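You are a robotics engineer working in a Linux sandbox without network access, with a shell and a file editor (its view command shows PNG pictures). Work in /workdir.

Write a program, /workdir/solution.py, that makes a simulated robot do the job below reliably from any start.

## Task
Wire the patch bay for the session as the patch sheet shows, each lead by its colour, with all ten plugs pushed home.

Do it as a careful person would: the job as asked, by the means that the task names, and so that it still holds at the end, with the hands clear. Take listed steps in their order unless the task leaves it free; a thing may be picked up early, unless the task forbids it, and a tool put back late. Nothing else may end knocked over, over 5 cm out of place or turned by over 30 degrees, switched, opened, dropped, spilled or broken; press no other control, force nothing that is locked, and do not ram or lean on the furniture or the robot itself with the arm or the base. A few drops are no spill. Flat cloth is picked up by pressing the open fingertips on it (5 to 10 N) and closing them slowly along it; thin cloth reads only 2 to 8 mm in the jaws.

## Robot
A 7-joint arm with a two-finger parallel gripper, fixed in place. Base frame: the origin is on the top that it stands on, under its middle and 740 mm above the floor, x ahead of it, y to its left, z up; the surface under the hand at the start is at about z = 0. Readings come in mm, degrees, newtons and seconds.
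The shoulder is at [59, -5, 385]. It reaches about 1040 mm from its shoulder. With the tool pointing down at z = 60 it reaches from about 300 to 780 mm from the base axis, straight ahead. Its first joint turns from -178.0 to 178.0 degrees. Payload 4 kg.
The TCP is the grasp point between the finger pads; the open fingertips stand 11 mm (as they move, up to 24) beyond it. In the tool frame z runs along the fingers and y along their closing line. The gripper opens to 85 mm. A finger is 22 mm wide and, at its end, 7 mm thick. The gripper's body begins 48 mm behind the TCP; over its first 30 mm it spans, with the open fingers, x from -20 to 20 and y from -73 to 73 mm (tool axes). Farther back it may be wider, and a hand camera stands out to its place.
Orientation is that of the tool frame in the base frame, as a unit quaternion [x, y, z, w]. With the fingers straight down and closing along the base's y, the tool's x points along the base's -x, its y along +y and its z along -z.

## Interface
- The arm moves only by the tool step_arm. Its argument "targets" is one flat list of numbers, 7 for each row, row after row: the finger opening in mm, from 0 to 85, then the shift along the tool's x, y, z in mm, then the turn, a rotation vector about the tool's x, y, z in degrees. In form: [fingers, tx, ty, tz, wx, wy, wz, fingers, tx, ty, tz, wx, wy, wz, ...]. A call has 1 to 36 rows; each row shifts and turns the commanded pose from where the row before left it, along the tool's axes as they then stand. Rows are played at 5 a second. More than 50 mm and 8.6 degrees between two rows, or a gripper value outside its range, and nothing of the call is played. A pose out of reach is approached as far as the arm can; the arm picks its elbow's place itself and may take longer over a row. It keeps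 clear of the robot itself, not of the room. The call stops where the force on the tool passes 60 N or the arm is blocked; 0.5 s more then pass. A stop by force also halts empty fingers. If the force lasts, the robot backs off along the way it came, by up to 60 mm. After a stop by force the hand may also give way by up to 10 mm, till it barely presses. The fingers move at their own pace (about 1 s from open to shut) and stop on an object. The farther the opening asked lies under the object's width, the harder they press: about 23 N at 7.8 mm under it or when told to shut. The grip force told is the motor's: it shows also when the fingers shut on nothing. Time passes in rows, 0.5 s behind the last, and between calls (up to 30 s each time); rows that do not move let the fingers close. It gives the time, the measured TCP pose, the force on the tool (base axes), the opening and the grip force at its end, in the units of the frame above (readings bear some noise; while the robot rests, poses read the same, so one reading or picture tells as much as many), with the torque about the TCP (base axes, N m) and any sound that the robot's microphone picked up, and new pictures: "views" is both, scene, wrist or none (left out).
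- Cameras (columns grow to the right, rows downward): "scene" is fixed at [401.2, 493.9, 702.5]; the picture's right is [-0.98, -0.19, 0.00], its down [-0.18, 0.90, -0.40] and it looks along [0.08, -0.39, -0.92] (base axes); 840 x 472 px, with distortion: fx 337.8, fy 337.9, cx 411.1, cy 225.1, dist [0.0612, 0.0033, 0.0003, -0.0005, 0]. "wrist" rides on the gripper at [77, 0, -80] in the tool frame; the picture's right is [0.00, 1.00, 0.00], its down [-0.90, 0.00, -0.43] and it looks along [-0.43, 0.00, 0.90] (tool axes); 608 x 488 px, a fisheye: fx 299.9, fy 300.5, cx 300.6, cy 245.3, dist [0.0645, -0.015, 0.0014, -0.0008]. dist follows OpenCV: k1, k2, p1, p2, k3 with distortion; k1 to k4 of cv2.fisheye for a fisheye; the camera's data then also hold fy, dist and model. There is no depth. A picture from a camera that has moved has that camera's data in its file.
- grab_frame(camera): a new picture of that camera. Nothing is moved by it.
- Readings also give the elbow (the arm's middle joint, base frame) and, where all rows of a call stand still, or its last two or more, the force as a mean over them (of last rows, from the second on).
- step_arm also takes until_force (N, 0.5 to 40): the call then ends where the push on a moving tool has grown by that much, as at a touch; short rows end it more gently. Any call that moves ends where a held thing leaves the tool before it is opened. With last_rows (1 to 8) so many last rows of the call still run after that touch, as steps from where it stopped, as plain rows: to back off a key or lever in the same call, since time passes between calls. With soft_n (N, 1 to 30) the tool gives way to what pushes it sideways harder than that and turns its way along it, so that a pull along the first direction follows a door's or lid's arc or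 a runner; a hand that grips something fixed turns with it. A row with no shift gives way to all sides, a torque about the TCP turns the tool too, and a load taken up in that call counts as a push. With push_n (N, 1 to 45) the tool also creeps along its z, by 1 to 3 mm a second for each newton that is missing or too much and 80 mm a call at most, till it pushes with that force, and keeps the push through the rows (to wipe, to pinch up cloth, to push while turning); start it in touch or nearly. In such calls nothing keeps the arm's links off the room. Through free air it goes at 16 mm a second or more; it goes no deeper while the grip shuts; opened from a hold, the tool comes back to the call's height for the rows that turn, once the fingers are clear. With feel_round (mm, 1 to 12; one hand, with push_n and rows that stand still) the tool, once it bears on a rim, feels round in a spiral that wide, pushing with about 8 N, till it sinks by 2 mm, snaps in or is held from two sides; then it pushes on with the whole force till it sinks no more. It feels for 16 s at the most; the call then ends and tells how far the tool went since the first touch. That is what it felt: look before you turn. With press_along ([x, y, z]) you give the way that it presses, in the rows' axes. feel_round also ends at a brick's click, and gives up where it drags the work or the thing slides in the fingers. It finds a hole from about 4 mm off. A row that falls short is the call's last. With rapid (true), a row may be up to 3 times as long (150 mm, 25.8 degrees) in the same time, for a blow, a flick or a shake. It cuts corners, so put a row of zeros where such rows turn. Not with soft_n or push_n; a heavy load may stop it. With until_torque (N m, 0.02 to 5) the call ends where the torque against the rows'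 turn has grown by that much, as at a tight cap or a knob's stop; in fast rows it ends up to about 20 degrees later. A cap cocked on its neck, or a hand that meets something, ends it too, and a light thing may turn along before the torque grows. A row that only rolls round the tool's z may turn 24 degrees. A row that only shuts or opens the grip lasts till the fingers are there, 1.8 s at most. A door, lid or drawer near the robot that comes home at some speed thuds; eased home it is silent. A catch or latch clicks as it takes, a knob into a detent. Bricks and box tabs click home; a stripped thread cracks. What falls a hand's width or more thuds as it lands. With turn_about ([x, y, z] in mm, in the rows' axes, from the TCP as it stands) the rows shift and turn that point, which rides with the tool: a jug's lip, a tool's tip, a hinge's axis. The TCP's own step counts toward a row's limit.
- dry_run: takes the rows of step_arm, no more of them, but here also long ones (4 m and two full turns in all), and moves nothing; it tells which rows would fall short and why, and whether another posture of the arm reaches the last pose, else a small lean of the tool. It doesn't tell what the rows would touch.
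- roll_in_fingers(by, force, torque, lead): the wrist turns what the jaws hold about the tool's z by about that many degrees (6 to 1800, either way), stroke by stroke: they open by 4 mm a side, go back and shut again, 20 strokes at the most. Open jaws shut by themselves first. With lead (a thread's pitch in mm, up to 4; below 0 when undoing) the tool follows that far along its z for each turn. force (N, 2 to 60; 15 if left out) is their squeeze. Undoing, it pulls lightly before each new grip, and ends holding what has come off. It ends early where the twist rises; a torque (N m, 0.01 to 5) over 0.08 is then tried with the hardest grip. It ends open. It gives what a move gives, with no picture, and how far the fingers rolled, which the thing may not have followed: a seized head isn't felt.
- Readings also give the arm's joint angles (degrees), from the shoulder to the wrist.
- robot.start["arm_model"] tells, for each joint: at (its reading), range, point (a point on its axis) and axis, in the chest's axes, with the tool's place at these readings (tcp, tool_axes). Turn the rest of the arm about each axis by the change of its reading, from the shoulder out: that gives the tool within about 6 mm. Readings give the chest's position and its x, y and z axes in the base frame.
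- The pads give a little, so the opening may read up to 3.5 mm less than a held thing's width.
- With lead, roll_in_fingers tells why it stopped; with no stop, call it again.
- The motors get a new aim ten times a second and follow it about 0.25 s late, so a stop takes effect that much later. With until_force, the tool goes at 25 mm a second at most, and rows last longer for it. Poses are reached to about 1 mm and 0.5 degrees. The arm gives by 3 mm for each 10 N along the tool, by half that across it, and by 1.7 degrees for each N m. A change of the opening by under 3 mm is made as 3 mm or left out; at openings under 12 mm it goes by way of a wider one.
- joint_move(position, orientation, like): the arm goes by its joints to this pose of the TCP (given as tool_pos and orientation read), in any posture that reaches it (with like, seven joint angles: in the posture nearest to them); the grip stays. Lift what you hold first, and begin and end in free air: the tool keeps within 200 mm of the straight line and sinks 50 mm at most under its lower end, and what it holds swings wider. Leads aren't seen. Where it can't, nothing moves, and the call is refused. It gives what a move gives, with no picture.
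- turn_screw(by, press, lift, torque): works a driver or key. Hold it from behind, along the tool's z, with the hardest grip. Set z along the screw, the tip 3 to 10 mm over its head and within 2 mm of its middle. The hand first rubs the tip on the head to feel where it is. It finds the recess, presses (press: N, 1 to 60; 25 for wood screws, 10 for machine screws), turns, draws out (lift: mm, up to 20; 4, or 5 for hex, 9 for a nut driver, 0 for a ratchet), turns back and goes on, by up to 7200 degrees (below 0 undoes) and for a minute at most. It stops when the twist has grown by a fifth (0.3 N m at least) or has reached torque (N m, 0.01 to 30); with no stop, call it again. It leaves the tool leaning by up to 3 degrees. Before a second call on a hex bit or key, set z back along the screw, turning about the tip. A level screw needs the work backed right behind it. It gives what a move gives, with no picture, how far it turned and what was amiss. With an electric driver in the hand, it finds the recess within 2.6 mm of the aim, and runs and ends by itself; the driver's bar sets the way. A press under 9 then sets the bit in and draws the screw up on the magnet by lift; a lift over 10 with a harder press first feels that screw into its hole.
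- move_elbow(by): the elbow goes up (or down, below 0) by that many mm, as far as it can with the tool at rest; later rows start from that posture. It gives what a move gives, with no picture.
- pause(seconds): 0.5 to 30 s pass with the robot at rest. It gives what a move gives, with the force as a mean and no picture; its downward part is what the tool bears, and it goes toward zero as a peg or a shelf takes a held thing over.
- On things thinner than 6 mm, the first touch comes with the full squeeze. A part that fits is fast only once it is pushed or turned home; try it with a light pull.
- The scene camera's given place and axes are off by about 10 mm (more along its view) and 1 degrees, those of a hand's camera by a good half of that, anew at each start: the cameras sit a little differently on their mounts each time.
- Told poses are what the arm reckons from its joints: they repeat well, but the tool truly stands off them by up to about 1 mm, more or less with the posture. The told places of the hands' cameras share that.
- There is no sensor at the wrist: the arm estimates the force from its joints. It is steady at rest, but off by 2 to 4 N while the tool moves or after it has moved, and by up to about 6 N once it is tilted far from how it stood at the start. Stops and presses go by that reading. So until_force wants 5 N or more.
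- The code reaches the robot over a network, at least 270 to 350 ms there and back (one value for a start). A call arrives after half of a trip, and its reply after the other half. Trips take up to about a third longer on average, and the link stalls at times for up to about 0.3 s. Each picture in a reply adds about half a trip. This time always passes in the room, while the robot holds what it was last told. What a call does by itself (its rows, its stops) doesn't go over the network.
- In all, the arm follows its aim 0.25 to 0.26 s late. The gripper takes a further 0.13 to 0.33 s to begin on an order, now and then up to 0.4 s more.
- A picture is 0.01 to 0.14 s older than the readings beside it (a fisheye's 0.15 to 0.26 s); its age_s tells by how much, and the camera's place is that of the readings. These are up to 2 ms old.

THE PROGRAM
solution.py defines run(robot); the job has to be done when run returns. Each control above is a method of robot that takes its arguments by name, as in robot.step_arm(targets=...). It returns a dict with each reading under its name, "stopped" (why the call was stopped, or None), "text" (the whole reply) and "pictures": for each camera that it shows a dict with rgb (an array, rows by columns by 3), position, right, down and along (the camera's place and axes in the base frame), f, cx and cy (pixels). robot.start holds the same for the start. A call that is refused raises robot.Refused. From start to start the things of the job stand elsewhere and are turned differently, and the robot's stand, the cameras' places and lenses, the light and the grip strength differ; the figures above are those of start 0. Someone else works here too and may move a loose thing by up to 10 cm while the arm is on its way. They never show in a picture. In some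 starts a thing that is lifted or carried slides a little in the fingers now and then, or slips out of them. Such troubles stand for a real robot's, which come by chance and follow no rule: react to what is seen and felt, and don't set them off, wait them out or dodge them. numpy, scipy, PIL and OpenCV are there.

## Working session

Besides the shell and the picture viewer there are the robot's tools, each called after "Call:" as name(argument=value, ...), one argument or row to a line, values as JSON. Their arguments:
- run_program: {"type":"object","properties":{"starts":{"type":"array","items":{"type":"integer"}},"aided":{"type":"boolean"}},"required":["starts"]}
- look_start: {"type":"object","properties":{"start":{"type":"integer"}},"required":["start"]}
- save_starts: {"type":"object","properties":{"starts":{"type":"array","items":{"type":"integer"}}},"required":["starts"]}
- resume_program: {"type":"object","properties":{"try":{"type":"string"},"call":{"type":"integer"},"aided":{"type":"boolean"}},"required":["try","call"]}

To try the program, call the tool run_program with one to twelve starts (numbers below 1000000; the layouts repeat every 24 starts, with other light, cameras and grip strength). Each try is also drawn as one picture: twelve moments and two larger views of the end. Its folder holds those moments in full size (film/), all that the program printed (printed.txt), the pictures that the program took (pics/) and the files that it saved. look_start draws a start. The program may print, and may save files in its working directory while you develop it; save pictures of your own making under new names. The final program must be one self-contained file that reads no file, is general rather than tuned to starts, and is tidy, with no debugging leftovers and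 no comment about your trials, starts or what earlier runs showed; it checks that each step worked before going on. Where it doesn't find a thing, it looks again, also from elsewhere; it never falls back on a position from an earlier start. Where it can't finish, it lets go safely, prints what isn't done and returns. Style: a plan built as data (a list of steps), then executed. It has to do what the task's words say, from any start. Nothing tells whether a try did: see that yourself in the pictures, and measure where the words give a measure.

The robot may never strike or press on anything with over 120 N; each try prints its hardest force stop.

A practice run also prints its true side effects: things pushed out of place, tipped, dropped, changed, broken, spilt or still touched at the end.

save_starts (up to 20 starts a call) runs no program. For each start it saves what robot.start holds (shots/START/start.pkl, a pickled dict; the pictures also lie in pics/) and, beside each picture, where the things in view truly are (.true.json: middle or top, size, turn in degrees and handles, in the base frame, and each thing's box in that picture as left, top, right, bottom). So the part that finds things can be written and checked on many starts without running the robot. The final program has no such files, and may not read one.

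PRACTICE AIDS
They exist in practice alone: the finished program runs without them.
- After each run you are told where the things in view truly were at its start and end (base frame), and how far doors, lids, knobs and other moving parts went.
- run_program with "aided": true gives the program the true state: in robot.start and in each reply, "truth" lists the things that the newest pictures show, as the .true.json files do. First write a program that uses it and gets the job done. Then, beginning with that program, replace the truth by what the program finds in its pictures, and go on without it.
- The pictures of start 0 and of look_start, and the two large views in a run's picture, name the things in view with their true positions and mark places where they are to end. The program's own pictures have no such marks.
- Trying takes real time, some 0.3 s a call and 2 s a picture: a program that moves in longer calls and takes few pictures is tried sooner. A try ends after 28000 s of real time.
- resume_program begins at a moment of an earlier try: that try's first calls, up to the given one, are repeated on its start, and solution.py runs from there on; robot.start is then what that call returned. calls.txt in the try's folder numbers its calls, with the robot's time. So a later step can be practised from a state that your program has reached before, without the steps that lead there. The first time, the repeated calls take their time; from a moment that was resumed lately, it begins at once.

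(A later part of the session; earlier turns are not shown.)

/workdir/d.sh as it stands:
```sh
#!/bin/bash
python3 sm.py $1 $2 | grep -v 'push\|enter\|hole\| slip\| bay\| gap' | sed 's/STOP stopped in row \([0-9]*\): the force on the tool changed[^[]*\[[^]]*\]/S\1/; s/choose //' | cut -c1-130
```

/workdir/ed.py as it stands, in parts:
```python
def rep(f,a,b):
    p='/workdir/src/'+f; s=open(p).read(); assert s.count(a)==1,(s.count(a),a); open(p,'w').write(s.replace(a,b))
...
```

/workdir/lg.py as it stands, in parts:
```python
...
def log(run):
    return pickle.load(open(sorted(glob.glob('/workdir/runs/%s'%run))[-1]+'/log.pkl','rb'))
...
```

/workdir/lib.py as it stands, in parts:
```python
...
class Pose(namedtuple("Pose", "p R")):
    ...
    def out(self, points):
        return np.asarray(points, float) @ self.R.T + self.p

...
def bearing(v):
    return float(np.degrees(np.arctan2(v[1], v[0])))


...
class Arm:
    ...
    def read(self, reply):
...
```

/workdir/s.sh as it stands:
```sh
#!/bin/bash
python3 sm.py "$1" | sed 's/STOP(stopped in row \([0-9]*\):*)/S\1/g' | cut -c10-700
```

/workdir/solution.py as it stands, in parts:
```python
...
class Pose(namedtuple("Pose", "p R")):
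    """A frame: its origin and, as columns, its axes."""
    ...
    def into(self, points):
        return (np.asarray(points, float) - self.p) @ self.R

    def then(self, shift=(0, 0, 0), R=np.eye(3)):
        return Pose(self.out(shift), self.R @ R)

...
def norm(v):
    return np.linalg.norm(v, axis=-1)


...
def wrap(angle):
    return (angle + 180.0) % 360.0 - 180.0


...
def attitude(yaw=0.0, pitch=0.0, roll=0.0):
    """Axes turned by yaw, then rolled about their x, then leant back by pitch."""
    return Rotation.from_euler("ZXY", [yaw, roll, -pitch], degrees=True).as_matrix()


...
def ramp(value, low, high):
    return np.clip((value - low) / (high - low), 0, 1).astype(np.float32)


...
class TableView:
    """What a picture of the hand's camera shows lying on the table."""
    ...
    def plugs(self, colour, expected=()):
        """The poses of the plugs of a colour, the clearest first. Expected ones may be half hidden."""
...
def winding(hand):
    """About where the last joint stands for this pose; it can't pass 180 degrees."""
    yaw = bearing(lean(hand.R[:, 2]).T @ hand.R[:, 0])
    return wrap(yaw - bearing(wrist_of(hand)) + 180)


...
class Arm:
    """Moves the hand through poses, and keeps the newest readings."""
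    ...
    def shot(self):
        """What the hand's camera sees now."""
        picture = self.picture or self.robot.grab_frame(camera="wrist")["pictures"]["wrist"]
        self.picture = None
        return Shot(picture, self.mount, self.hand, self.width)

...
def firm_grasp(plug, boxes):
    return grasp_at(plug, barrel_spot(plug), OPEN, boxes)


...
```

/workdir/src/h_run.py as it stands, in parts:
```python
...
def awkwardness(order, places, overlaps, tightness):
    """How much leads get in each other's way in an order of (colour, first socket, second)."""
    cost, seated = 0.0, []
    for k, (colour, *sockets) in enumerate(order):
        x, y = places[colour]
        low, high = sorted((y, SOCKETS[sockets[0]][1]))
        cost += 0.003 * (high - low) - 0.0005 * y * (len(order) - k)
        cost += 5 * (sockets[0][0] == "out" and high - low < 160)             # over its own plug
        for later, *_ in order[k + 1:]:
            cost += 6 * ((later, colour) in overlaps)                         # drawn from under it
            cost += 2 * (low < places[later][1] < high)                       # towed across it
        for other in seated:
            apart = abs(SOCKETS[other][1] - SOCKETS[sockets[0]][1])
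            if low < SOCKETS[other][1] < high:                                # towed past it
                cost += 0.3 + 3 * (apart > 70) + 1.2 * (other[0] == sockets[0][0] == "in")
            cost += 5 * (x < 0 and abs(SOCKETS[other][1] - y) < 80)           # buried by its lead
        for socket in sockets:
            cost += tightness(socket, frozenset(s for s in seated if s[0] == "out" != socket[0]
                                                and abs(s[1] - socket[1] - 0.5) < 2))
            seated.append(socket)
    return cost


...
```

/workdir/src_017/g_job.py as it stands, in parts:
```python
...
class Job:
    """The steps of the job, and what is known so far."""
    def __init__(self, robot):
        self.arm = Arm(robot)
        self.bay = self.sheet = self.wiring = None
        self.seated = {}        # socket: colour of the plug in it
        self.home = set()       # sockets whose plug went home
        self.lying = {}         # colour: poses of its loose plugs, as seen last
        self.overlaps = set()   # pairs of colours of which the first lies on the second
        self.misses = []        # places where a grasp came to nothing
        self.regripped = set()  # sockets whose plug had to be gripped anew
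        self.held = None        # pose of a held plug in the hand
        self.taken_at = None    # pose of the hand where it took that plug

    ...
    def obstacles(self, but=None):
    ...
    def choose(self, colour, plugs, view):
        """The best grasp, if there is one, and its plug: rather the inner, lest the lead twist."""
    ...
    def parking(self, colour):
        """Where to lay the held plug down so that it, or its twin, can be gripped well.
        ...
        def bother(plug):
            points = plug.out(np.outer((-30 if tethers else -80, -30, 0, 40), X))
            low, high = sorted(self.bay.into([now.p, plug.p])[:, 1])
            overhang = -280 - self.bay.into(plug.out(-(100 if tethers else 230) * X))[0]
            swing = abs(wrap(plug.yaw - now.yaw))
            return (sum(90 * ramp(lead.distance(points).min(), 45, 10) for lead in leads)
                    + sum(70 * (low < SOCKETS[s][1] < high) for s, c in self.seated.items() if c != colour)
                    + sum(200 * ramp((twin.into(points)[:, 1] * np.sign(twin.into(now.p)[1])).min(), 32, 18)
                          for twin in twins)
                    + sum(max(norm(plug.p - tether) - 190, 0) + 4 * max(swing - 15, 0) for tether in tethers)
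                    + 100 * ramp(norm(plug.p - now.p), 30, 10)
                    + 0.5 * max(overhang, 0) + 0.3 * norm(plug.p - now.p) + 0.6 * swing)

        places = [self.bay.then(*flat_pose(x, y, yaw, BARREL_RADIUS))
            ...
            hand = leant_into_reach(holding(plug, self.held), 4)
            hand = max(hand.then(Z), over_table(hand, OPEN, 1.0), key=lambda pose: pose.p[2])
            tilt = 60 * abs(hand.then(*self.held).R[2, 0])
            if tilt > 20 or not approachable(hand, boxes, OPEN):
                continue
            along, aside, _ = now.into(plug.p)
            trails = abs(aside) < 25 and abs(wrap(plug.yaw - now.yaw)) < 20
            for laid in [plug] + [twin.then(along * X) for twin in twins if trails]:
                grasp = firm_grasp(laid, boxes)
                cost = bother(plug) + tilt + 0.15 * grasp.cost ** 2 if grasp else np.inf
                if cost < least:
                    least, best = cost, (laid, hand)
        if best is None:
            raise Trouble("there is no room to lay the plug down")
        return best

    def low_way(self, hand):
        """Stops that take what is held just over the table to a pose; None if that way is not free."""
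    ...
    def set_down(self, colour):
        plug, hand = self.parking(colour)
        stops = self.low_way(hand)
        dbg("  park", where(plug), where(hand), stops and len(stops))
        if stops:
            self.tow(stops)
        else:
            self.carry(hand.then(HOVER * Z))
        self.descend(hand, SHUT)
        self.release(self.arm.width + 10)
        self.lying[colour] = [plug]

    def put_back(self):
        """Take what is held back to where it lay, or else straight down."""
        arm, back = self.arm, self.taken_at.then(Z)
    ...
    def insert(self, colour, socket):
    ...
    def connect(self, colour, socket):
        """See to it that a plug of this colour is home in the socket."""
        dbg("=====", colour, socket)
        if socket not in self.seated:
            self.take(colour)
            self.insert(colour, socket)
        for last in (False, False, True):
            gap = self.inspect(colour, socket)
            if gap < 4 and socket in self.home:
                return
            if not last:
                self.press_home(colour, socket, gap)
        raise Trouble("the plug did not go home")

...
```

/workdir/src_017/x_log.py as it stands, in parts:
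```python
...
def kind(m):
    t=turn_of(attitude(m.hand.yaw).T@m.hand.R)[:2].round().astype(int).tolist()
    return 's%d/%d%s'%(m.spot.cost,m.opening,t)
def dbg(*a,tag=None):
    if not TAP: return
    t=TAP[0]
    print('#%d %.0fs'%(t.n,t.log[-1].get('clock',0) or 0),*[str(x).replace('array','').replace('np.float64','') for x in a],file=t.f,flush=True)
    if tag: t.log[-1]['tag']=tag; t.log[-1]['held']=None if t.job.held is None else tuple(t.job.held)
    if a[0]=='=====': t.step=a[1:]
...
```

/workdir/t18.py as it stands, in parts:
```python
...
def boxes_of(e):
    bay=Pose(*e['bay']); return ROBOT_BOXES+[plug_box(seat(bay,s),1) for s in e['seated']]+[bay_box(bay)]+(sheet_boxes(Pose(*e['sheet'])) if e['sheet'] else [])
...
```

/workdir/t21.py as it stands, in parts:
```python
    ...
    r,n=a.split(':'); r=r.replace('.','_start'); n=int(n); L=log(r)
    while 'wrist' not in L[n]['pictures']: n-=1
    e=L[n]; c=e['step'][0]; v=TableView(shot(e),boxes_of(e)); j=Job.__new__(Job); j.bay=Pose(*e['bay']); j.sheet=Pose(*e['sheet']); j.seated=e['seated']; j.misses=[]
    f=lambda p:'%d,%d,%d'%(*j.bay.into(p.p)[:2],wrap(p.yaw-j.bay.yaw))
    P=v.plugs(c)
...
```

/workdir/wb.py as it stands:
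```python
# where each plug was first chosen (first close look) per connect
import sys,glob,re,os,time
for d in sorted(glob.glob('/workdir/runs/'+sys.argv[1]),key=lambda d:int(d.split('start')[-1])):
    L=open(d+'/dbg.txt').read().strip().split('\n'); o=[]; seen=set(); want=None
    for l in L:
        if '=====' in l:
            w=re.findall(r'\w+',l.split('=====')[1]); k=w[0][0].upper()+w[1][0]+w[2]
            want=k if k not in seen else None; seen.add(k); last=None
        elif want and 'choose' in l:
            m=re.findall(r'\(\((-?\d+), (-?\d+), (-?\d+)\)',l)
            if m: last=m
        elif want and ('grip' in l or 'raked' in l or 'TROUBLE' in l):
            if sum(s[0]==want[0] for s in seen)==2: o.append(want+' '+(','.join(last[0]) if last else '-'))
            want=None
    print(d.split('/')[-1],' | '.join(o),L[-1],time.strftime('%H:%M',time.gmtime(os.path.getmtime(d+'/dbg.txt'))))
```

```bash
cd /workdir && python3 - <<'E'
from ed import *
f='h_run.py'
rep(f,'''        cost += 5 * (sockets[0][0] == "out" and high - low < 160)             # over its own plug
''','''        cost += 5 * (sockets[0][0] == "out" and high - low < 140 + x / 5)     # over its own plug
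''')
f='g_job.py'
rep(f,'''        self.regripped = set() ''','''        self.parked = []        # places where the next plug to go in has been laid down
        self.regripped = set() ''')
rep(f,'''                    + 100 * ramp(norm(plug.p - now.p), 30, 10)
''','''                    + 100 * ramp(norm(plug.p - now.p), 30, 10)
                    + sum(80 * ramp(norm(plug.p - place), 50, 15) for place in self.parked if tethers)
''')
rep(f,'''                grasp = firm_grasp(laid, boxes)
                cost = bother(plug) + tilt + 0.15 * grasp.cost ** 2 if grasp else np.inf
                if cost < least:
''','''                grasp = firm_grasp(laid, boxes)
                cost = bother(plug) + tilt + 0.15 * grasp.cost ** 2 if grasp else np.inf
                for spring in (-25, 25):
                    if tethers and cost < least and not firm_grasp(laid.then(R=attitude(spring)), boxes):
                        cost += 100
                if cost < least:
''')
rep(f,'''        self.lying[colour] = [plug]

''','''        self.lying[colour] = [plug]
        self.parked.append(plug.p)

''')
rep(f,'''            self.insert(colour, socket)
''','''            self.insert(colour, socket)
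            self.parked = []
''')
E
./mk.sh src/x_log.py; sed -i 's/j.misses=\[\]/j.misses=[]; j.parked=[]/' t15.py t21.py
cat > t24.py <<'E'
from t18 import *
import solution as S,time
from solution import *
S.where=lambda p:0
for a in sys.argv[1:]:
    r,n=a.split(':'); r=r.replace('.','_start'); n=int(n); L=log(r)
    while 'wrist' not in L[n]['pictures']: n-=1
    e=L[n]; c=e['step'][0]; v=TableView(shot(e),boxes_of(e)); j=Job.__new__(Job); j.bay=Pose(*e['bay']); j.sheet=Pose(*e['sheet']); j.seated=e['seated']; j.misses=[]; j.parked=[]
    f=lambda p:'%d,%d,%d'%(*j.bay.into(p.p)[:2],wrap(p.yaw-j.bay.yaw))
    P=v.plugs(c); m,p=j.choose(c,P,v); o=[a,f(p),m and (S.kind(m),round(m.cost))]
    if m and not m.spot.firm:
      for k in range(3):
        t1=time.time()
        j.lying={c:[q for q in P if q is not p]}; j.arm=Arm.__new__(Arm); j.arm.hand=j.arm.aim=m.hand; j.arm.joints=[0]*6+[winding(m.hand)]; j.held=m.held
        q,h=j.parking(c); w=j.low_way(h); o+=['>',f(q),firm_grasp(q,j.obstacles()).cost,w and len(w),'%.0fs'%(time.time()-t1)]; j.parked.append(q.p)
    print(*o)
E
python3 t24.py 017.37:109 017.37:118 017.37:128 017.1:61 017.1:288 017.2:57 017.2:79 017.2:101; grep -l ' park ' runs/01[67]*/dbg.txt | wc -l
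```

```text
017.37:109 -133,263,63 ('s50/26[13, -29]', 98) > -70,255,75 24.5 2 1s > -120,225,75 24.5 2 1s > -70,255,75 24.5 2 2s
017.37:118 -66,251,43 ('s50/26[12, -15]', 130) > -95,240,75 24.5 2 1s > -95,240,75 24.5 2 2s > -150,210,45 27.0 2 2s
017.37:128 -89,245,53 ('s50/26[9, -15]', 94) > -70,255,75 24.5 2 1s > -120,225,75 24.5 2 1s > -70,255,75 24.5 2 1s
017.1:61 -33,202,44 ('s160/17[0, 0]', 160) > -69,225,45 4.5 2 0s > -120,210,45 4.5 2 0s > -49,270,60 14.5 2 1s
017.1:288 -15,211,26 ('s130/17[0, -30]', 160) > -95,195,30 0.0 2 1s > -50,240,30 9.0 2 1s > -150,195,30 4.5 2 1s
017.2:57 -31,190,40 ('s154/17[0, 0]', 154) > -95,195,30 4.5 2 1s > -49,240,30 9.0 2 1s > -150,195,30 13.5 2 1s
22Traceback (most recent call last):
  File "/workdir/t24.py", line 10, in <module>
    P=v.plugs(c); m,p=j.choose(c,P,v); o=[a,f(p),m and (S.kind(m),round(m.cost))]
                      ~~~~~~~~^^^^^^^
  File "/workdir/solution.py", line 1089, in choose
    return min(choices, key=lambda choice: (choice[0].cost if choice[0] else 1000)
               + 1.3 * abs(self.bay.into(choice[1].p)[1]))
ValueError: min() iterable argument is empty
```

```bash
cd /workdir && ./d.sh 017_start37 193:215 | head -8; cat > wp.py <<'E'
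# parks of second plugs: from, to, seen after
import sys,glob,re,os
for d in sorted(glob.glob('/workdir/runs/'+sys.argv[1])):
    if not os.path.exists(d+'/dbg.txt'): continue
    L=open(d+'/dbg.txt').read().strip().split('\n'); order=[]; last=None; pend=None
    for l in L:
        if '=====' in l:
            w=re.findall(r'\w+',l.split('=====')[1]); cur=w[0][0].upper()+w[1][0]+w[2]
            if cur not in order: order.append(cur)
            second=[k for k in order if k[0]==cur[0]].index(cur)==1
        elif 'choose' in l:
            m=re.findall(r'\(\((-?\d+), (-?\d+), (-?\d+)\)',l); last=','.join(m[0])
            if pend:
                pend[0]-=1
                if pend[0]==0: print(*pend[1:],'=>',last); pend=None
        elif ' grip ' in l: g=l.split('grip')[1].split('/')[0]
        elif ' park ' in l and second and len(sys.argv)>2 and cur[0] in sys.argv[2]:
            pend=[2,d.split('/')[-1].replace('start',''),cur,last,g,re.findall(r'\((.*?)\)',l)[0].replace(' ','')]
E
python3 wp.py '01[4-7]*' GBWY | grep -v '017_37' | head -50
```

```text
193 grip s90/26[15,-5] short -0.0 w 14.0 [-10.4 0. -2.9] [-1. -1. 1.]
193 park (-120,225,30) (-111,229,28) 2
197 [((-120,225,30),(27,s0/26[18,0]))]
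198 [((-122,228,50),(27,s0/26[18,0]))]
202 grip s0/26[18,0] short -0.9 w 13.5 [ 5.9 -0. -3.5] [-2. -2. 2.]
213 ===== blue (in,5)
213 [((11,-376,5),(0,s0/26[0,0])),((7,-335,5),(0,s0/26[0,0]))]
214 [((7,-333,4),(0,s0/26[0,0])),((11,-375,4),(0,s0/26[0,0]))]
014_0 Yi0 -126,-175,-62  s0 -70,-90,0 => -51,-101,-37
014_0 Yi0 -51,-101,-34  s0 -70,-90,0 => -49,-101,-42
014_0 Yi0 -48,-101,-37  s0 -70,-90,0 => -49,-99,-42
014_0 Yi0 -49,-99,-38  s0 -70,-90,0 => 132,291,-19
014_0 Wo5 -118,-246,-55  s0 -70,-240,0 => -63,-243,-34Traceback (most recent call last):
  File "/workdir/wp.py", line 12, in <module>
    m=re.findall(r'\(\((-?\d+), (-?\d+), (-?\d+)\)',l); last=','.join(m[0])
                                                                      ~^^^
IndexError: list index out of range
```

```bash
cd /workdir && python3 - <<'E'
from ed import *
f='g_job.py'
rep(f,'''                for spring in (-25, 25):
                    if tethers and cost < least and not firm_grasp(laid.then(R=attitude(spring)), boxes):
''','''                for spring in (-12, 12):
                    if tethers and cost < least and not firm_grasp(laid.then(R=attitude(spring)), boxes):
''')
rep(f,'''            swing = abs(wrap(plug.yaw - now.yaw))
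''','''            swing = abs(wrap(plug.yaw - now.yaw))
            kink = abs(wrap(plug.yaw - bearing(plug.p - now.out(-140 * X))))    # a tethered lead springs straight
''')
rep(f,'''4 * max(swing - 15, 0) for tether''','''10 * max(kink - 8, 0) for tether''')
E
./mk.sh src/x_log.py; python3 t24.py 017.37:109 017.37:118 017.37:128 017.1:61 017.1:288 017.2:57 017.2:101; grep -h -B3 ' park ' runs/016_start{7,17,23,13}/dbg.txt runs/017_start47/dbg.txt | grep -c park; for r in 016_start7 016_start17 016_start23 017_start47; do ./d.sh $r 0:500 | grep -A4 -m1 'green (in'; done
```

```text
017.37:109 -133,263,63 ('s50/26[13, -29]', 98) > -94,209,30 23.0 2 1s > -120,210,45 22.5 2 1s > -70,255,30 27.0 2 2s
017.37:118 -66,251,43 ('s50/26[12, -15]', 130) > -95,240,75 24.5 2 1s > -95,240,75 24.5 2 1s > -120,225,75 24.5 2 1s
017.37:128 -89,245,53 ('s50/26[9, -15]', 94) > -120,225,75 24.5 2 1s > -70,255,75 24.5 2 1s > -120,225,75 24.5 2 1s
017.1:61 -33,202,44 ('s160/17[0, 0]', 160) > -70,210,60 0.0 2 0s > -50,255,60 10.0 2 0s > -120,210,75 5.0 2 0s
017.1:288 -15,211,26 ('s130/17[0, -30]', 160) > -50,225,45 5.0 2 1s > -95,210,45 5.0 2 1s > -70,270,60 15.0 2 1s
017.2:57 -31,190,40 ('s154/17[0, 0]', 154) > -70,224,60 9.5 2 0s > -120,210,75 10.0 2 0s > -95,270,75 20.0 2 1s
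017.2:101 -23,179,28 ('s148/17[0, 0]', 148) > -70,224,60 9.5 2 1s > -120,210,75 10.0 2 1s > -49,240,45 14.5 2 1s
34
117 ===== green (in,2)
117 [((-128,262,65),(40,s0/26[0,-25]))]
118 [((-127,265,66),(40,s0/26[0,-25]))]
120 grip s0/26[0,-25] short 1.8 w 13.7 [ 3.9 0. -8.7] [-0. -0. 2.]
131 ===== blue (in,5)
107 ===== green (in,2)
107 [((-124,261,65),(88,s50/26[15,-14]))]
108 [((-125,260,65),(88,s50/26[15,-14]))]
112 grip s50/26[15,-14] short -1.2 w 13.4 [ 4.4 0. -6.8] [-2. 0. 3.]
112 park (-70,225,0) 2
287 ===== green (in,2)
287 [((-128,252,66),(40,s0/26[0,-25]))]
288 [((-126,254,66),(162,s142/17[3,-15]))]
289 [((-127,254,66),(40,s0/26[0,-25]))]
290 [((-126,254,66),(162,s142/17[3,-15]))]
123 ===== green (in,2)
123 [((-124,249,62),(40,s0/26[0,-25]))]
124 [((-122,250,62),(40,s0/26[0,-25]))]
128 grip s0/26[0,-25] short -0.8 w 13.9 [ 3.8 -0. -6. ] [-2. 1. 3.]
139 ===== blue (in,5)
```

```bash
cd /workdir && sed -i 's/sum(80 \* ramp(norm(plug.p - place), 50, 15)/sum(150 * ramp(norm(plug.p - place), 50, 15)/' src/g_job.py && ./mk.sh src/x_log.py && rm -rf src_018 && cp -r src src_018
```

```text
(no output)
```

Call:
run_program(
  starts=[25,26,51,61,31,71,16,18,19,20,21,38],
  aided=true,
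)

```text
start 25: the program ran to its end; ended at 667 s after 184 calls; force stops 0; side effects: none; picture: runs/018_start25/film.png
truly, at the start (base frame, mm): red patch lead middle [705.0, -342.0, 3.0]; red plug middle [668.0, -461.0, 7.0], turned 153.0 degrees; red plug middle [631.0, -442.0, 7.0], turned 153.0 degrees; yellow patch lead middle [437.0, 47.0, 3.0]; yellow plug middle [365.0, -55.0, 7.0], turned 135.0 degrees; yellow plug middle [335.0, -26.0, 7.0], turned 135.0 degrees; blue patch lead middle [332.0, 66.0, 3.0]; blue plug middle [262.0, -37.0, 7.0], turned 136.0 degrees; blue plug middle [232.0, -8.0, 7.0], turned 136.0 degrees; green patch lead middle [766.0, -476.0, 3.0]; green plug middle [700.0, -582.0, 7.0], turned 138.0 degrees; green plug middle [668.0, -554.0, 7.0], turned 138.0 degrees; white patch lead middle [272.0, 154.0, 3.0]; white plug middle [204.0, 49.0, 7.0], turned 137.0 degrees; white plug middle [173.0, 78.0, 7.0], turned 137.0 degrees; patch sheet middle [288.0, -415.0, 133.0], turned 142.0 degrees
truly, at the end (base frame, mm): red patch lead middle [693.0, -179.0, 29.0]; red plug middle [585.0, -236.0, 32.0], turned 142.0 degrees; red plug middle [651.0, -287.0, 71.0], turned 143.0 degrees; yellow patch lead middle [634.0, -142.0, 31.0]; yellow plug middle [519.0, -184.0, 71.0], turned 142.0 degrees; yellow plug middle [629.0, -270.0, 32.0], turned 142.0 degrees; blue patch lead middle [516.0, -43.0, 28.0]; blue plug middle [408.0, -98.0, 32.0], turned 142.0 degrees; blue plug middle [474.0, -150.0, 71.0], turned 143.0 degrees; green patch lead middle [644.0, -140.0, 32.0]; green plug middle [541.0, -201.0, 32.0], turned 142.0 degrees; green plug middle [607.0, -253.0, 71.0], turned 142.0 degrees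; white patch lead middle [512.0, -26.0, 40.0]; white plug middle [452.0, -132.0, 32.0], turned 142.0 degrees; white plug middle [430.0, -115.0, 71.0], turned 142.0 degrees; patch bay middle [487.0, -248.0, 46.0], turned 142.0 degrees
10 of 10 plugs are home.

start 26: the program ran to its end; ended at 645 s after 181 calls; force stops 0; side effects: none; picture: runs/018_start26/film.png
truly, at the start (base frame, mm): red patch lead middle [761.0, 239.0, 3.0]; red plug middle [789.0, 117.0, 7.0], turned -177.0 degrees; yellow patch lead middle [266.0, 221.0, 3.0]; yellow plug middle [288.0, 98.0, 7.0], turned -179.0 degrees; yellow plug middle [246.0, 97.0, 7.0], turned -179.0 degrees; blue patch lead middle [230.0, 330.0, 3.0]; blue plug middle [221.0, 206.0, 7.0], turned 166.0 degrees; blue plug middle [180.0, 216.0, 7.0], turned 166.0 degrees; green patch lead middle [866.0, 298.0, 3.0]; green plug middle [907.0, 180.0, 7.0], turned -171.0 degrees; green plug middle [865.0, 173.0, 7.0], turned -171.0 degrees; white patch lead middle [115.0, 362.0, 3.0]; white plug middle [134.0, 238.0, 7.0], turned 179.0 degrees; white plug middle [92.0, 239.0, 7.0], turned 179.0 degrees; patch sheet middle [646.0, -76.0, 133.0], turned -174.0 degrees; patch bay middle [525.0, 155.0, 46.0], turned 171.0 degrees
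truly, at the end (base frame, mm): red patch lead middle [672.0, 315.0, 29.0]; red plug middle [605.0, 214.0, 32.0], turned 171.0 degrees; red plug middle [687.0, 201.0, 71.0], turned 172.0 degrees; yellow patch lead middle [602.0, 319.0, 31.0]; yellow plug middle [522.0, 227.0, 71.0], turned 171.0 degrees; yellow plug middle [660.0, 205.0, 32.0], turned 171.0 degrees; blue patch lead middle [451.0, 349.0, 28.0]; blue plug middle [383.0, 248.0, 32.0], turned 171.0 degrees; blue plug middle [466.0, 235.0, 71.0], turned 171.0 degrees; green patch lead middle [610.0, 326.0, 32.0]; green plug middle [549.0, 222.0, 32.0], turned 171.0 degrees; green plug middle [632.0, 209.0, 71.0], turned 171.0 degrees; white patch lead middle [438.0, 362.0, 41.0]; white plug middle [438.0, 240.0, 32.0], turned 171.0 degrees; white plug middle [411.0, 244.0, 71.0], turned 172.0 degrees; patch bay middle [525.0, 155.0, 46.0], turned 171.0 degrees
10 of 10 plugs are home.

start 51: the program ran to its end; ended at 651 s after 179 calls; force stops 0; side effects: none; picture: runs/018_start51/film.png
truly, at the start (base frame, mm): red patch lead middle [785.0, 278.0, 3.0]; red plug middle [806.0, 155.0, 7.0], turned -180.0 degrees; red plug middle [764.0, 155.0, 7.0], turned -180.0 degrees; yellow patch lead middle [270.0, 268.0, 3.0]; yellow plug middle [294.0, 145.0, 7.0], turned -179.0 degrees; yellow plug middle [252.0, 144.0, 7.0], turned -179.0 degrees; blue patch lead middle [147.0, 191.0, 3.0]; blue plug middle [175.0, 69.0, 7.0], turned -177.0 degrees; blue plug middle [133.0, 67.0, 7.0], turned -177.0 degrees; green patch lead middle [890.0, 216.0, 3.0]; green plug middle [911.0, 93.0, 7.0], turned -180.0 degrees; green plug middle [869.0, 93.0, 7.0], turned -180.0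 degrees; white patch lead middle [86.0, 378.0, 3.0]; white plug middle [112.0, 257.0, 7.0], turned -179.0 degrees; white plug middle [72.0, 254.0, 7.0], turned -177.0 degrees; patch bay middle [528.0, 132.0, 46.0], turned 166.0 degrees
truly, at the end (base frame, mm): red patch lead middle [688.0, 287.0, 29.0]; red plug middle [694.0, 164.0, 71.0], turned 166.0 degrees; red plug middle [613.0, 184.0, 32.0], turned 166.0 degrees; yellow patch lead middle [625.0, 279.0, 31.0]; yellow plug middle [667.0, 172.0, 32.0], turned 167.0 degrees; yellow plug middle [531.0, 203.0, 71.0], turned 166.0 degrees; blue patch lead middle [471.0, 331.0, 28.0]; blue plug middle [395.0, 236.0, 32.0], turned 166.0 degrees; blue plug middle [477.0, 217.0, 71.0], turned 167.0 degrees; green patch lead middle [627.0, 297.0, 39.0]; green plug middle [558.0, 197.0, 32.0], turned 167.0 degrees; green plug middle [640.0, 177.0, 71.0], turned 166.0 degrees; white patch lead middle [458.0, 345.0, 40.0]; white plug middle [449.0, 223.0, 32.0], turned 167.0 degrees; white plug middle [422.0, 230.0, 71.0], turned 166.0 degrees; patch bay middle [528.0, 132.0, 46.0], turned 166.0 degrees
10 of 10 plugs are home.

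start 61: the program ran to its end; ended at 728 s after 202 calls; force stops 0; side effects: none; picture: runs/018_start61/film.png
truly, at the start (base frame, mm): red patch lead middle [698.0, -372.0, 3.0]; red plug middle [641.0, -476.0, 7.0], turned 151.0 degrees; red plug middle [604.0, -456.0, 7.0], turned 151.0 degrees; yellow patch lead middle [443.0, 80.0, 3.0]; yellow plug middle [383.0, -30.0, 7.0], turned 142.0 degrees; yellow plug middle [350.0, -4.0, 7.0], turned 142.0 degrees; blue patch lead middle [422.0, 159.0, 3.0]; blue plug middle [355.0, 54.0, 7.0], turned 138.0 degrees; blue plug middle [324.0, 83.0, 7.0], turned 138.0 degrees; green patch lead middle [842.0, -440.0, 3.0]; green plug middle [760.0, -534.0, 7.0], turned 129.0 degrees; green plug middle [733.0, -501.0, 7.0], turned 129.0 degrees; white patch lead middle [269.0, 135.0, 3.0]; white plug middle [195.0, 35.0, 7.0], turned 134.0 degrees; white plug middle [166.0, 65.0, 7.0], turned 134.0 degrees; patch bay middle [547.0, -220.0, 46.0], turned 133.0 degrees
truly, at the end (base frame, mm): red patch lead middle [771.0, -190.0, 28.0]; red plug middle [703.0, -286.0, 71.0], turned 133.0 degrees; red plug middle [646.0, -224.0, 32.0], turned 132.0 degrees; yellow patch lead middle [708.0, -140.0, 29.0]; yellow plug middle [589.0, -163.0, 71.0], turned 132.0 degrees; yellow plug middle [683.0, -265.0, 32.0], turned 133.0 degrees; blue patch lead middle [610.0, -23.0, 28.0]; blue plug middle [494.0, -60.0, 32.0], turned 132.0 degrees; blue plug middle [551.0, -121.0, 71.0], turned 133.0 degrees; green patch lead middle [720.0, -141.0, 30.0]; green plug middle [608.0, -183.0, 32.0], turned 133.0 degrees; green plug middle [665.0, -245.0, 71.0], turned 133.0 degrees; white patch lead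 middle [607.0, -4.0, 40.0]; white plug middle [533.0, -100.0, 32.0], turned 133.0 degrees; white plug middle [513.0, -80.0, 71.0], turned 133.0 degrees; patch bay middle [547.0, -220.0, 46.0], turned 133.0 degrees
10 of 10 plugs are home.

start 31: the program ran to its end; ended at 725 s after 203 calls; force stops 0; side effects: none; picture: runs/018_start31/film.png
truly, at the start (base frame, mm): red patch lead middle [794.0, -319.0, 3.0]; red plug middle [722.0, -422.0, 7.0], turned 135.0 degrees; yellow patch lead middle [345.0, -14.0, 5.0]; yellow plug middle [259.0, -104.0, 7.0], turned 125.0 degrees; yellow plug middle [235.0, -70.0, 7.0], turned 125.0 degrees; blue patch lead middle [399.0, 81.0, 3.0]; blue plug middle [315.0, -12.0, 7.0], turned 128.0 degrees; blue plug middle [289.0, 22.0, 7.0], turned 128.0 degrees; green patch lead middle [799.0, -443.0, 3.0]; green plug middle [737.0, -551.0, 7.0], turned 141.0 degrees; green plug middle [705.0, -525.0, 7.0], turned 141.0 degrees; white patch lead middle [348.0, 173.0, 3.0]; white plug middle [255.0, 90.0, 7.0], turned 122.0 degrees; white plug middle [233.0, 125.0, 7.0], turned 122.0 degrees; patch bay middle [538.0, -233.0, 46.0], turned 144.0 degrees; patch sheet middle [417.0, -481.0, 133.0], turned 136.0 degrees
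truly, at the end (base frame, mm): red patch lead middle [740.0, -156.0, 29.0]; red plug middle [635.0, -217.0, 32.0], turned 144.0 degrees; red plug middle [703.0, -266.0, 71.0], turned 145.0 degrees; yellow patch lead middle [674.0, -127.0, 27.0]; yellow plug middle [567.0, -168.0, 71.0], turned 144.0 degrees; yellow plug middle [680.0, -250.0, 32.0], turned 144.0 degrees; blue patch lead middle [561.0, -28.0, 28.0]; blue plug middle [454.0, -86.0, 32.0], turned 143.0 degrees; blue plug middle [522.0, -135.0, 71.0], turned 144.0 degrees; green patch lead middle [692.0, -122.0, 31.0]; green plug middle [590.0, -185.0, 32.0], turned 144.0 degrees; green plug middle [658.0, -234.0, 71.0], turned 144.0 degrees; white patch lead middle [554.0, -9.0, 39.0]; white plug middle [499.0, -119.0, 32.0], turned 144.0 degrees; white plug middle [477.0, -102.0, 71.0], turned 144.0 degrees; patch bay middle [537.0, -233.0, 46.0], turned 144.0 degrees
10 of 10 plugs are home.

start 71: the program ran to its end; ended at 724 s after 204 calls; force stops 0; side effects: none; picture: runs/018_start71/film.png
truly, at the start (base frame, mm): red patch lead middle [840.0, -294.0, 3.0]; red plug middle [758.0, -388.0, 7.0], turned 129.0 degrees; red plug middle [731.0, -356.0, 7.0], turned 129.0 degrees; yellow patch lead middle [444.0, 41.0, 3.0]; yellow plug middle [366.0, -57.0, 7.0], turned 132.0 degrees; yellow plug middle [338.0, -26.0, 7.0], turned 132.0 degrees; blue patch lead middle [379.0, 104.0, 3.0]; blue plug middle [310.0, -1.0, 7.0], turned 137.0 degrees; blue plug middle [280.0, 28.0, 7.0], turned 137.0 degrees; green patch lead middle [864.0, -388.0, 3.0]; green plug middle [816.0, -503.0, 7.0], turned 148.0 degrees; green plug middle [780.0, -480.0, 7.0], turned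 148.0 degrees; white patch lead middle [264.0, 41.0, 3.0]; white plug middle [193.0, -63.0, 7.0], turned 119.0 degrees; white plug middle [173.0, -26.0, 7.0], turned 119.0 degrees; patch sheet middle [465.0, -462.0, 133.0], turned 145.0 degrees
truly, at the end (base frame, mm): red patch lead middle [752.0, -162.0, 28.0]; red plug middle [699.0, -274.0, 71.0], turned 137.0 degrees; red plug middle [637.0, -217.0, 32.0], turned 137.0 degrees; yellow patch lead middle [689.0, -141.0, 27.0]; yellow plug middle [678.0, -255.0, 32.0], turned 138.0 degrees; yellow plug middle [575.0, -160.0, 71.0], turned 137.0 degrees; blue patch lead middle [583.0, -17.0, 28.0]; blue plug middle [472.0, -66.0, 32.0], turned 137.0 degrees; blue plug middle [534.0, -122.0, 71.0], turned 138.0 degrees; green patch lead middle [703.0, -129.0, 31.0]; green plug middle [596.0, -179.0, 32.0], turned 138.0 degrees; green plug middle [657.0, -236.0, 71.0], turned 137.0 degrees; white patch lead middle [553.0, 11.0, 38.0]; white plug middle [513.0, -103.0, 32.0], turned 138.0 degrees; white plug middle [492.0, -84.0, 71.0], turned 138.0 degrees; patch bay middle [538.0, -221.0, 46.0], turned 137.0 degrees
10 of 10 plugs are home.

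start 16: the program ran to its end; ended at 779 s after 216 calls; force stops 0; side effects: none; picture: runs/018_start16/film.png
truly, at the start (base frame, mm): red patch lead middle [757.0, -303.0, 3.0]; red plug middle [703.0, -416.0, 7.0], turned 145.0 degrees; red plug middle [669.0, -392.0, 7.0], turned 145.0 degrees; yellow patch lead middle [470.0, 105.0, 5.0]; yellow plug middle [407.0, -4.0, 7.0], turned 140.0 degrees; yellow plug middle [374.0, 25.0, 7.0], turned 139.0 degrees; blue patch lead middle [393.0, 34.0, 3.0]; blue plug middle [319.0, -67.0, 7.0], turned 134.0 degrees; blue plug middle [290.0, -37.0, 7.0], turned 134.0 degrees; green patch lead middle [839.0, -307.0, 3.0]; green plug middle [843.0, -432.0, 7.0], turned 172.0 degrees; green plug middle [801.0, -426.0, 7.0], turned 172.0 degrees; white patch lead middle [418.0, 176.0, 3.0]; white plug middle [304.0, 126.0, 7.0], turned 104.0 degrees; white plug middle [294.0, 167.0, 7.0], turned 104.0 degrees
truly, at the end (base frame, mm): red patch lead middle [720.0, -207.0, 28.0]; red plug middle [605.0, -239.0, 32.0], turned 128.0 degrees; red plug middle [657.0, -305.0, 71.0], turned 129.0 degrees; yellow patch lead middle [671.0, -161.0, 27.0]; yellow plug middle [552.0, -173.0, 71.0], turned 128.0 degrees; yellow plug middle [639.0, -283.0, 32.0], turned 129.0 degrees; blue patch lead middle [586.0, -46.0, 31.0]; blue plug middle [517.0, -129.0, 71.0], turned 129.0 degrees; blue plug middle [465.0, -64.0, 32.0], turned 128.0 degrees; green patch lead middle [654.0, -154.0, 37.0]; green plug middle [570.0, -195.0, 32.0], turned 123.0 degrees; green plug middle [623.0, -260.0, 71.0], turned 129.0 degrees; white patch lead middle [581.0, -17.0, 34.0]; white plug middle [500.0,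 -107.0, 32.0], turned 129.0 degrees; white plug middle [482.0, -85.0, 71.0], turned 129.0 degrees; patch bay middle [506.0, -228.0, 46.0], turned 128.0 degrees
10 of 10 plugs are home.

start 18: the program ran to its end; ended at 649 s after 175 calls; force stops 0; side effects: none; picture: runs/018_start18/film.png
truly, at the start (base frame, mm): red patch lead middle [807.0, 397.0, 3.0]; red plug middle [809.0, 272.0, 7.0], turned 171.0 degrees; red plug middle [767.0, 279.0, 7.0], turned 170.0 degrees; yellow patch lead middle [293.0, 368.0, 3.0]; yellow plug middle [312.0, 244.0, 7.0], turned 179.0 degrees; yellow plug middle [269.0, 244.0, 8.0], turned 179.0 degrees; blue patch lead middle [195.0, 347.0, 3.0]; blue plug middle [215.0, 224.0, 7.0], turned 179.0 degrees; blue plug middle [173.0, 225.0, 7.0], turned 179.0 degrees; green patch lead middle [770.0, 187.0, 3.0]; green plug middle [842.0, 85.0, 7.0], turned -154.0 degrees; green plug middle [804.0, 67.0, 7.0], turned -154.0 degrees; white patch lead middle [248.0, 163.0, 3.0]; white plug middle [194.0, 51.0, 7.0], turned 144.0 degrees; white plug middle [159.0, 76.0, 7.0], turned 144.0 degrees; patch bay middle [533.0, 130.0, 46.0], turned -168.0 degrees
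truly, at the end (base frame, mm): red patch lead middle [607.0, 340.0, 28.0]; red plug middle [669.0, 231.0, 71.0], turned -168.0 degrees; red plug middle [587.0, 215.0, 32.0], turned -168.0 degrees; yellow patch lead middle [546.0, 312.0, 31.0]; yellow plug middle [505.0, 196.0, 71.0], turned -168.0 degrees; yellow plug middle [641.0, 226.0, 32.0], turned -167.0 degrees; blue patch lead middle [395.0, 284.0, 29.0]; blue plug middle [368.0, 166.0, 32.0], turned -168.0 degrees; blue plug middle [450.0, 184.0, 71.0], turned -168.0 degrees; green patch lead middle [553.0, 321.0, 33.0]; green plug middle [532.0, 202.0, 32.0], turned -168.0 degrees; green plug middle [614.0, 219.0, 71.0], turned -168.0 degrees; white patch lead middle [379.0, 292.0, 39.0]; white plug middle [423.0, 178.0, 32.0], turned -168.0 degrees; white plug middle [395.0, 172.0, 71.0], turned -167.0 degrees; patch bay middle [533.0, 130.0, 46.0], turned -168.0 degrees
10 of 10 plugs are home.

start 19: the program ran to its end; ended at 604 s after 171 calls; force stops 0; side effects: none; picture: runs/018_start19/film.png
truly, at the start (base frame, mm): red patch lead middle [779.0, -260.0, 3.0]; red plug middle [694.0, -352.0, 7.0], turned 127.0 degrees; red plug middle [669.0, -318.0, 7.0], turned 127.0 degrees; yellow patch lead middle [554.0, 29.0, 3.0]; yellow plug middle [473.0, -66.0, 7.0], turned 130.0 degrees; yellow plug middle [446.0, -34.0, 7.0], turned 130.0 degrees; blue patch lead middle [369.0, 67.0, 3.0]; blue plug middle [296.0, -34.0, 7.0], turned 134.0 degrees; blue plug middle [266.0, -4.0, 7.0], turned 134.0 degrees; green patch lead middle [773.0, -494.0, 3.0]; green plug middle [689.0, -587.0, 7.0], turned 128.0 degrees; green plug middle [663.0, -554.0, 7.0], turned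 128.0 degrees; white patch lead middle [293.0, 160.0, 3.0]; white plug middle [218.0, 61.0, 7.0], turned 133.0 degrees; white plug middle [189.0, 91.0, 7.0], turned 133.0 degrees
truly, at the end (base frame, mm): red patch lead middle [673.0, -254.0, 28.0]; red plug middle [609.0, -360.0, 71.0], turned 132.0 degrees; red plug middle [553.0, -298.0, 32.0], turned 132.0 degrees; yellow patch lead middle [617.0, -215.0, 29.0]; yellow plug middle [497.0, -236.0, 71.0], turned 132.0 degrees; yellow plug middle [590.0, -339.0, 32.0], turned 133.0 degrees; blue patch lead middle [519.0, -95.0, 28.0]; blue plug middle [404.0, -131.0, 32.0], turned 132.0 degrees; blue plug middle [460.0, -193.0, 71.0], turned 132.0 degrees; green patch lead middle [628.0, -215.0, 30.0]; green plug middle [516.0, -256.0, 32.0], turned 132.0 degrees; green plug middle [572.0, -319.0, 71.0], turned 132.0 degrees; white patch lead middle [518.0, -78.0, 40.0]; white plug middle [441.0, -173.0, 32.0], turned 132.0 degrees; white plug middle [422.0, -152.0, 71.0], turned 132.0 degrees; patch bay middle [454.0, -293.0, 46.0], turned 132.0 degrees
10 of 10 plugs are home.

start 20: the program ran to its end; ended at 636 s after 173 calls; force stops 0; side effects: none; picture: runs/018_start20/film.png
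truly, at the start (base frame, mm): red patch lead middle [843.0, -273.0, 3.0]; red plug middle [759.0, -366.0, 7.0], turned 128.0 degrees; red plug middle [733.0, -333.0, 7.0], turned 128.0 degrees; yellow patch lead middle [510.0, 44.0, 3.0]; yellow plug middle [434.0, -55.0, 7.0], turned 133.0 degrees; yellow plug middle [406.0, -25.0, 7.0], turned 133.0 degrees; blue patch lead middle [326.0, -84.0, 3.0]; blue plug middle [237.0, -172.0, 7.0], turned 106.0 degrees; blue plug middle [226.0, -131.0, 7.0], turned 106.0 degrees; green patch lead middle [807.0, -440.0, 3.0]; green plug middle [704.0, -511.0, 7.0], turned 115.0 degrees; green plug middle [686.0, -473.0, 7.0], turned 115.0 degrees; white patch lead middle [287.0, 22.0, 3.0]; white plug middle [209.0, -75.0, 7.0], turned 132.0 degrees; white plug middle [181.0, -44.0, 7.0], turned 132.0 degrees; patch bay middle [474.0, -282.0, 46.0], turned 132.0 degrees
truly, at the end (base frame, mm): red patch lead middle [692.0, -244.0, 28.0]; red plug middle [629.0, -351.0, 71.0], turned 131.0 degrees; red plug middle [573.0, -288.0, 32.0], turned 131.0 degrees; yellow patch lead middle [638.0, -205.0, 30.0]; yellow plug middle [517.0, -225.0, 71.0], turned 131.0 degrees; yellow plug middle [610.0, -330.0, 32.0], turned 132.0 degrees; blue patch lead middle [544.0, -91.0, 34.0]; blue plug middle [425.0, -120.0, 32.0], turned 131.0 degrees; blue plug middle [480.0, -183.0, 71.0], turned 131.0 degrees; green patch lead middle [649.0, -205.0, 31.0]; green plug middle [536.0, -246.0, 32.0], turned 131.0 degrees; green plug middle [593.0, -308.0, 71.0], turned 132.0 degrees; white patch lead middle [540.0, -69.0, 39.0]; white plug middle [462.0, -162.0, 32.0], turned 132.0 degrees; white plug middle [443.0, -141.0, 71.0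], turned 132.0 degrees; patch bay middle [474.0, -282.0, 46.0], turned 132.0 degrees
10 of 10 plugs are home.

start 21: the program ran to its end; ended at 708 s after 205 calls; force stops 0; side effects: none; picture: runs/018_start21/film.png
truly, at the start (base frame, mm): red patch lead middle [785.0, -243.0, 3.0]; red plug middle [755.0, -364.0, 7.0], turned 156.0 degrees; red plug middle [716.0, -348.0, 7.0], turned 156.0 degrees; yellow patch lead middle [537.0, -20.0, 3.0]; yellow plug middle [455.0, -115.0, 7.0], turned 129.0 degrees; yellow plug middle [428.0, -82.0, 7.0], turned 129.0 degrees; blue patch lead middle [407.0, -23.0, 3.0]; blue plug middle [322.0, -115.0, 7.0], turned 128.0 degrees; blue plug middle [296.0, -82.0, 7.0], turned 128.0 degrees; green patch lead middle [806.0, -407.0, 3.0]; green plug middle [772.0, -528.0, 7.0], turned 154.0 degrees; green plug middle [734.0, -509.0, 7.0], turned 154.0 degrees; white patch lead middle [231.0, 81.0, 3.0]; white plug middle [226.0, -44.0, 7.0], turned 168.0 degrees; white plug middle [184.0, -35.0, 7.0], turned 168.0 degrees; patch bay middle [453.0, -320.0, 46.0], turned 136.0 degrees
truly, at the end (base frame, mm): red patch lead middle [668.0, -265.0, 28.0]; red plug middle [613.0, -376.0, 71.0], turned 136.0 degrees; red plug middle [552.0, -318.0, 32.0], turned 136.0 degrees; yellow patch lead middle [608.0, -232.0, 27.0]; yellow plug middle [492.0, -260.0, 71.0], turned 136.0 degrees; yellow plug middle [592.0, -357.0, 32.0], turned 137.0 degrees; blue patch lead middle [503.0, -119.0, 28.0]; blue plug middle [391.0, -163.0, 32.0], turned 136.0 degrees; blue plug middle [451.0, -221.0, 71.0], turned 136.0 degrees; green patch lead middle [622.0, -232.0, 30.0]; green plug middle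 [512.0, -279.0, 32.0], turned 136.0 degrees; green plug middle [572.0, -337.0, 71.0], turned 136.0 degrees; white patch lead middle [501.0, -102.0, 40.0]; white plug middle [431.0, -202.0, 32.0], turned 136.0 degrees; white plug middle [411.0, -183.0, 71.0], turned 136.0 degrees; patch bay middle [453.0, -320.0, 46.0], turned 136.0 degrees
10 of 10 plugs are home.

start 38: the program ran to its end; ended at 685 s after 192 calls; force stops 0; side effects: none; picture: runs/018_start38/film.png
truly, at the start (base frame, mm): red patch lead middle [747.0, -368.0, 3.0]; yellow patch lead middle [591.0, 9.0, 4.0]; yellow plug middle [480.0, -48.0, 7.0], turned 106.0 degrees; yellow plug middle [465.0, -1.0, 7.0], turned 104.0 degrees; blue patch lead middle [433.0, -12.0, 3.0]; blue plug middle [325.0, -71.0, 7.0], turned 109.0 degrees; blue plug middle [309.0, -32.0, 7.0], turned 111.0 degrees; green patch lead middle [874.0, -393.0, 3.0]; green plug middle [810.0, -500.0, 7.0], turned 139.0 degrees; green plug middle [778.0, -473.0, 7.0], turned 139.0 degrees; white patch lead middle [343.0, 223.0, 3.0]; white plug middle [288.0, 110.0, 7.0], turned 144.0 degrees; white plug middle [254.0, 135.0, 7.0], turned 144.0 degrees; patch bay middle [497.0, -242.0, 46.0], turned 135.0 degrees
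truly, at the end (base frame, mm): red patch lead middle [712.0, -189.0, 29.0]; red plug middle [656.0, -301.0, 71.0], turned 135.0 degrees; red plug middle [596.0, -242.0, 32.0], turned 135.0 degrees; yellow patch lead middle [655.0, -154.0, 30.0]; yellow plug middle [536.0, -183.0, 71.0], turned 135.0 degrees; yellow plug middle [636.0, -281.0, 32.0], turned 136.0 degrees; blue patch lead middle [550.0, -41.0, 29.0]; blue plug middle [437.0, -85.0, 32.0], turned 135.0 degrees; blue plug middle [496.0, -143.0, 71.0], turned 136.0 degrees; green patch lead middle [666.0, -154.0, 31.0]; green plug middle [556.0, -203.0, 32.0], turned 135.0 degrees; green plug middle [616.0, -261.0, 71.0], turned 135.0 degrees; white patch lead middle [547.0, -24.0, 43.0]; white plug middle [476.0, -124.0, 32.0], turned 135.0 degrees; white plug middle [457.0, -104.0, 71.0], turned 135.0 degrees; patch bay middle [497.0, -243.0, 46.0], turned 135.0 degrees
10 of 10 plugs are home.
```

```bash
cd /workdir; ./s.sh '018*' | cut -c1-260; python3 wb.py '018*' | cut -c1-150; grep -A22 -m1 "green ('in'" runs/018_start16/dbg.txt | cut -c1-150; grep -A2 "green ('in'" runs/018_start16/dbg.txt | tail -3
```

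```text
16: #40 Yo3 S23 s0 s0 | #76 Go1 s50 s0 | #102 Gi2 s50 s50 s50 s0 |
18:
19:
20:
21: #73 Go1 s110 S7 S1 !lead is caught | #86 Go1 s50 s0 |
25:
26: #132 Wi4 s50 s0 |
31: #12 Ri1 s110 s90 s0 | #89 Go1 s110 s0 |
38: #9 Ri1 s166 s0 | #79 Go1 s110 s0 |
51: #98 Bi5 s50 s0 |
61: #78 Go1 s110 s0 | #104 Gi2 s50 s0 |
71: #10 Ri1 s172 s0 | #79 Go1 s110 s0 S5 gap 8.00 |
018_start16 Ro0 -66,140,62 | Yi0 -95,-170,-51 | Gi2 -140,347,94 | Bo4 -60,-221,-58 | Wo5 -150,-261,-66 #216 778s end 54 13:08
018_start18 Ro0 -106,217,50 | Yi0 -107,-171,-55 | Gi2 -91,239,51 | Bo4 -114,-300,-53 | Wo5 -131,-247,-62 #175 648s end 44 13:05
018_start19 Ro0 -82,190,39 | Yi0 -107,-177,-56 | Gi2 -124,255,65 | Bo4 -93,-297,-46 | Wo5 -156,-265,-71 #171 604s end 39 13:03
018_start20 Ro0 -103,215,50 | Yi0 -107,-169,-55 | Gi2 -108,252,55 | Bo4 -60,-261,-46 | Wo5 -133,-250,-61 #173 636s end 39 13:04
018_start21 Ro0 -116,232,57 | Yi0 -98,-166,-52 | Gi2 -130,264,68 | Bo4 -81,-263,-38 | Wo5 -127,-251,-61 #205 708s end 42 13:05
018_start25 Ro0 -85,152,72 | Yi0 -115,-182,-60 | Gi2 -125,252,60 | Bo4 -101,-303,-50 | Wo5 -155,-265,-72 #184 666s end 37 13:05
018_start26 Ro0 -74,145,65 | Yi0 -110,-174,-57 | Gi2 -133,249,65 | Bo4 -99,-301,-48 | Wo5 -145,-259,-66 #181 644s end 46 13:03
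018_start31 Ro0 -76,151,67 | Yi0 -137,-178,-62 | Gi2 -129,256,64 | Bo4 -105,-295,-50 | Wo5 -157,-273,-72 #203 725s end 52 13:05
018_start38 Ro0 -73,206,37 | Yi0 -99,-191,-50 | Gi2 -125,250,57 | Bo4 -83,-263,-39 | Wo5 -143,-259,-67 #192 685s end 49 13:05
018_start51 Ro0 -102,220,49 | Yi0 -101,-105,-83 | Gi2 -133,259,61 | Bo4 -109,-302,-54 | Wo5 -154,-267,-71 #179 650s end 46 13:04
018_start61 Yi0 -126,-189,-64 | Ro0 -94,229,58 | Gi2 -137,259,56 | Bo4 -110,-313,-55 | Wo5 -156,-267,-71 #202 727s end 51 13:06
018_start71 Ro0 -78,203,38 | Yi0 -99,-109,-80 | Gi2 -129,248,67 | Bo4 -43,-236,-9 | Wo5 -123,-258,-80 #204 724s end 49 13:06
#102 383s ===== green ('in', 2)
#102 383s   choose [((-142, 344, 94), (90, 's50/26[4, -35]'))]
#103 388s   choose [((-140, 347, 94), (90, 's50/26[4, -35]'))]
#107 400s   grip s50/26[4, -35] short 0.6 w 13.7 [ 3.4  0.  -9. ] [-2. -2.  3.]
#107 400s   park (-120, 240, 75) (-122, 232, 75) 2
#111 414s   choose [((-120, 240, 75), (20, 's0/26[3, -15]'))]
#112 416s   choose [((-158, 293, 80), (88, 's50/26[10, -25]'))]
#113 420s   choose [((-157, 294, 81), (85, 's50/26[0, -35]'))]
#117 432s   grip s50/26[0, -35] short -0.5 w 14.1 [ 3.4  0.  -8.4] [-2. -3.  3.]
#117 432s   park (-70, 240, 45) (-77, 233, 42) 2
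#121 445s   choose [((-70, 240, 45), (14, 's0/26[9, 0]'))]
#122 448s   choose [((-116, 275, 53), (48, 's0/26[18, 0]'))]
#123 451s   choose [((-116, 275, 54), (88, 's50/26[13, -19]'))]
#128 464s   grip s50/26[13, -19] short -0.1 w 13.7 [ 4.6  0.  -7.7] [-3. -1.  4.]
#128 464s   park (-50, 285, 30) (-57, 280, 25) 2
#132 477s   choose [((-50, 285, 30), (22, 's0/26[15, 0]'))]
#133 479s   choose [((-86, 283, 40), (27, 's0/26[18, 0]'))]
#137 491s   grip s0/26[18, 0] short -0.5 w 13.7 [ 5.8  0.  -3.3] [-3. -0.  4.]
#139 510s   bay [-1.  -0.4] 0.0 4
#140 514s   hole [ 0.2 -0.3] roll -18.0
#140 514s   slip [ 1.5 -3.6]
#141 518s     enter [11.6 -0.4 -1.2] [ 0.1 -1.9 -3.5]
#142 521s     push [21.  -0.6 -1.5] [-8.8  0.1 -2. ] 0 []
#206 753s ===== green ('in', 2)
#207 756s   gap 0.5260056107956991
#207 756s ===== white ('in', 4)
```

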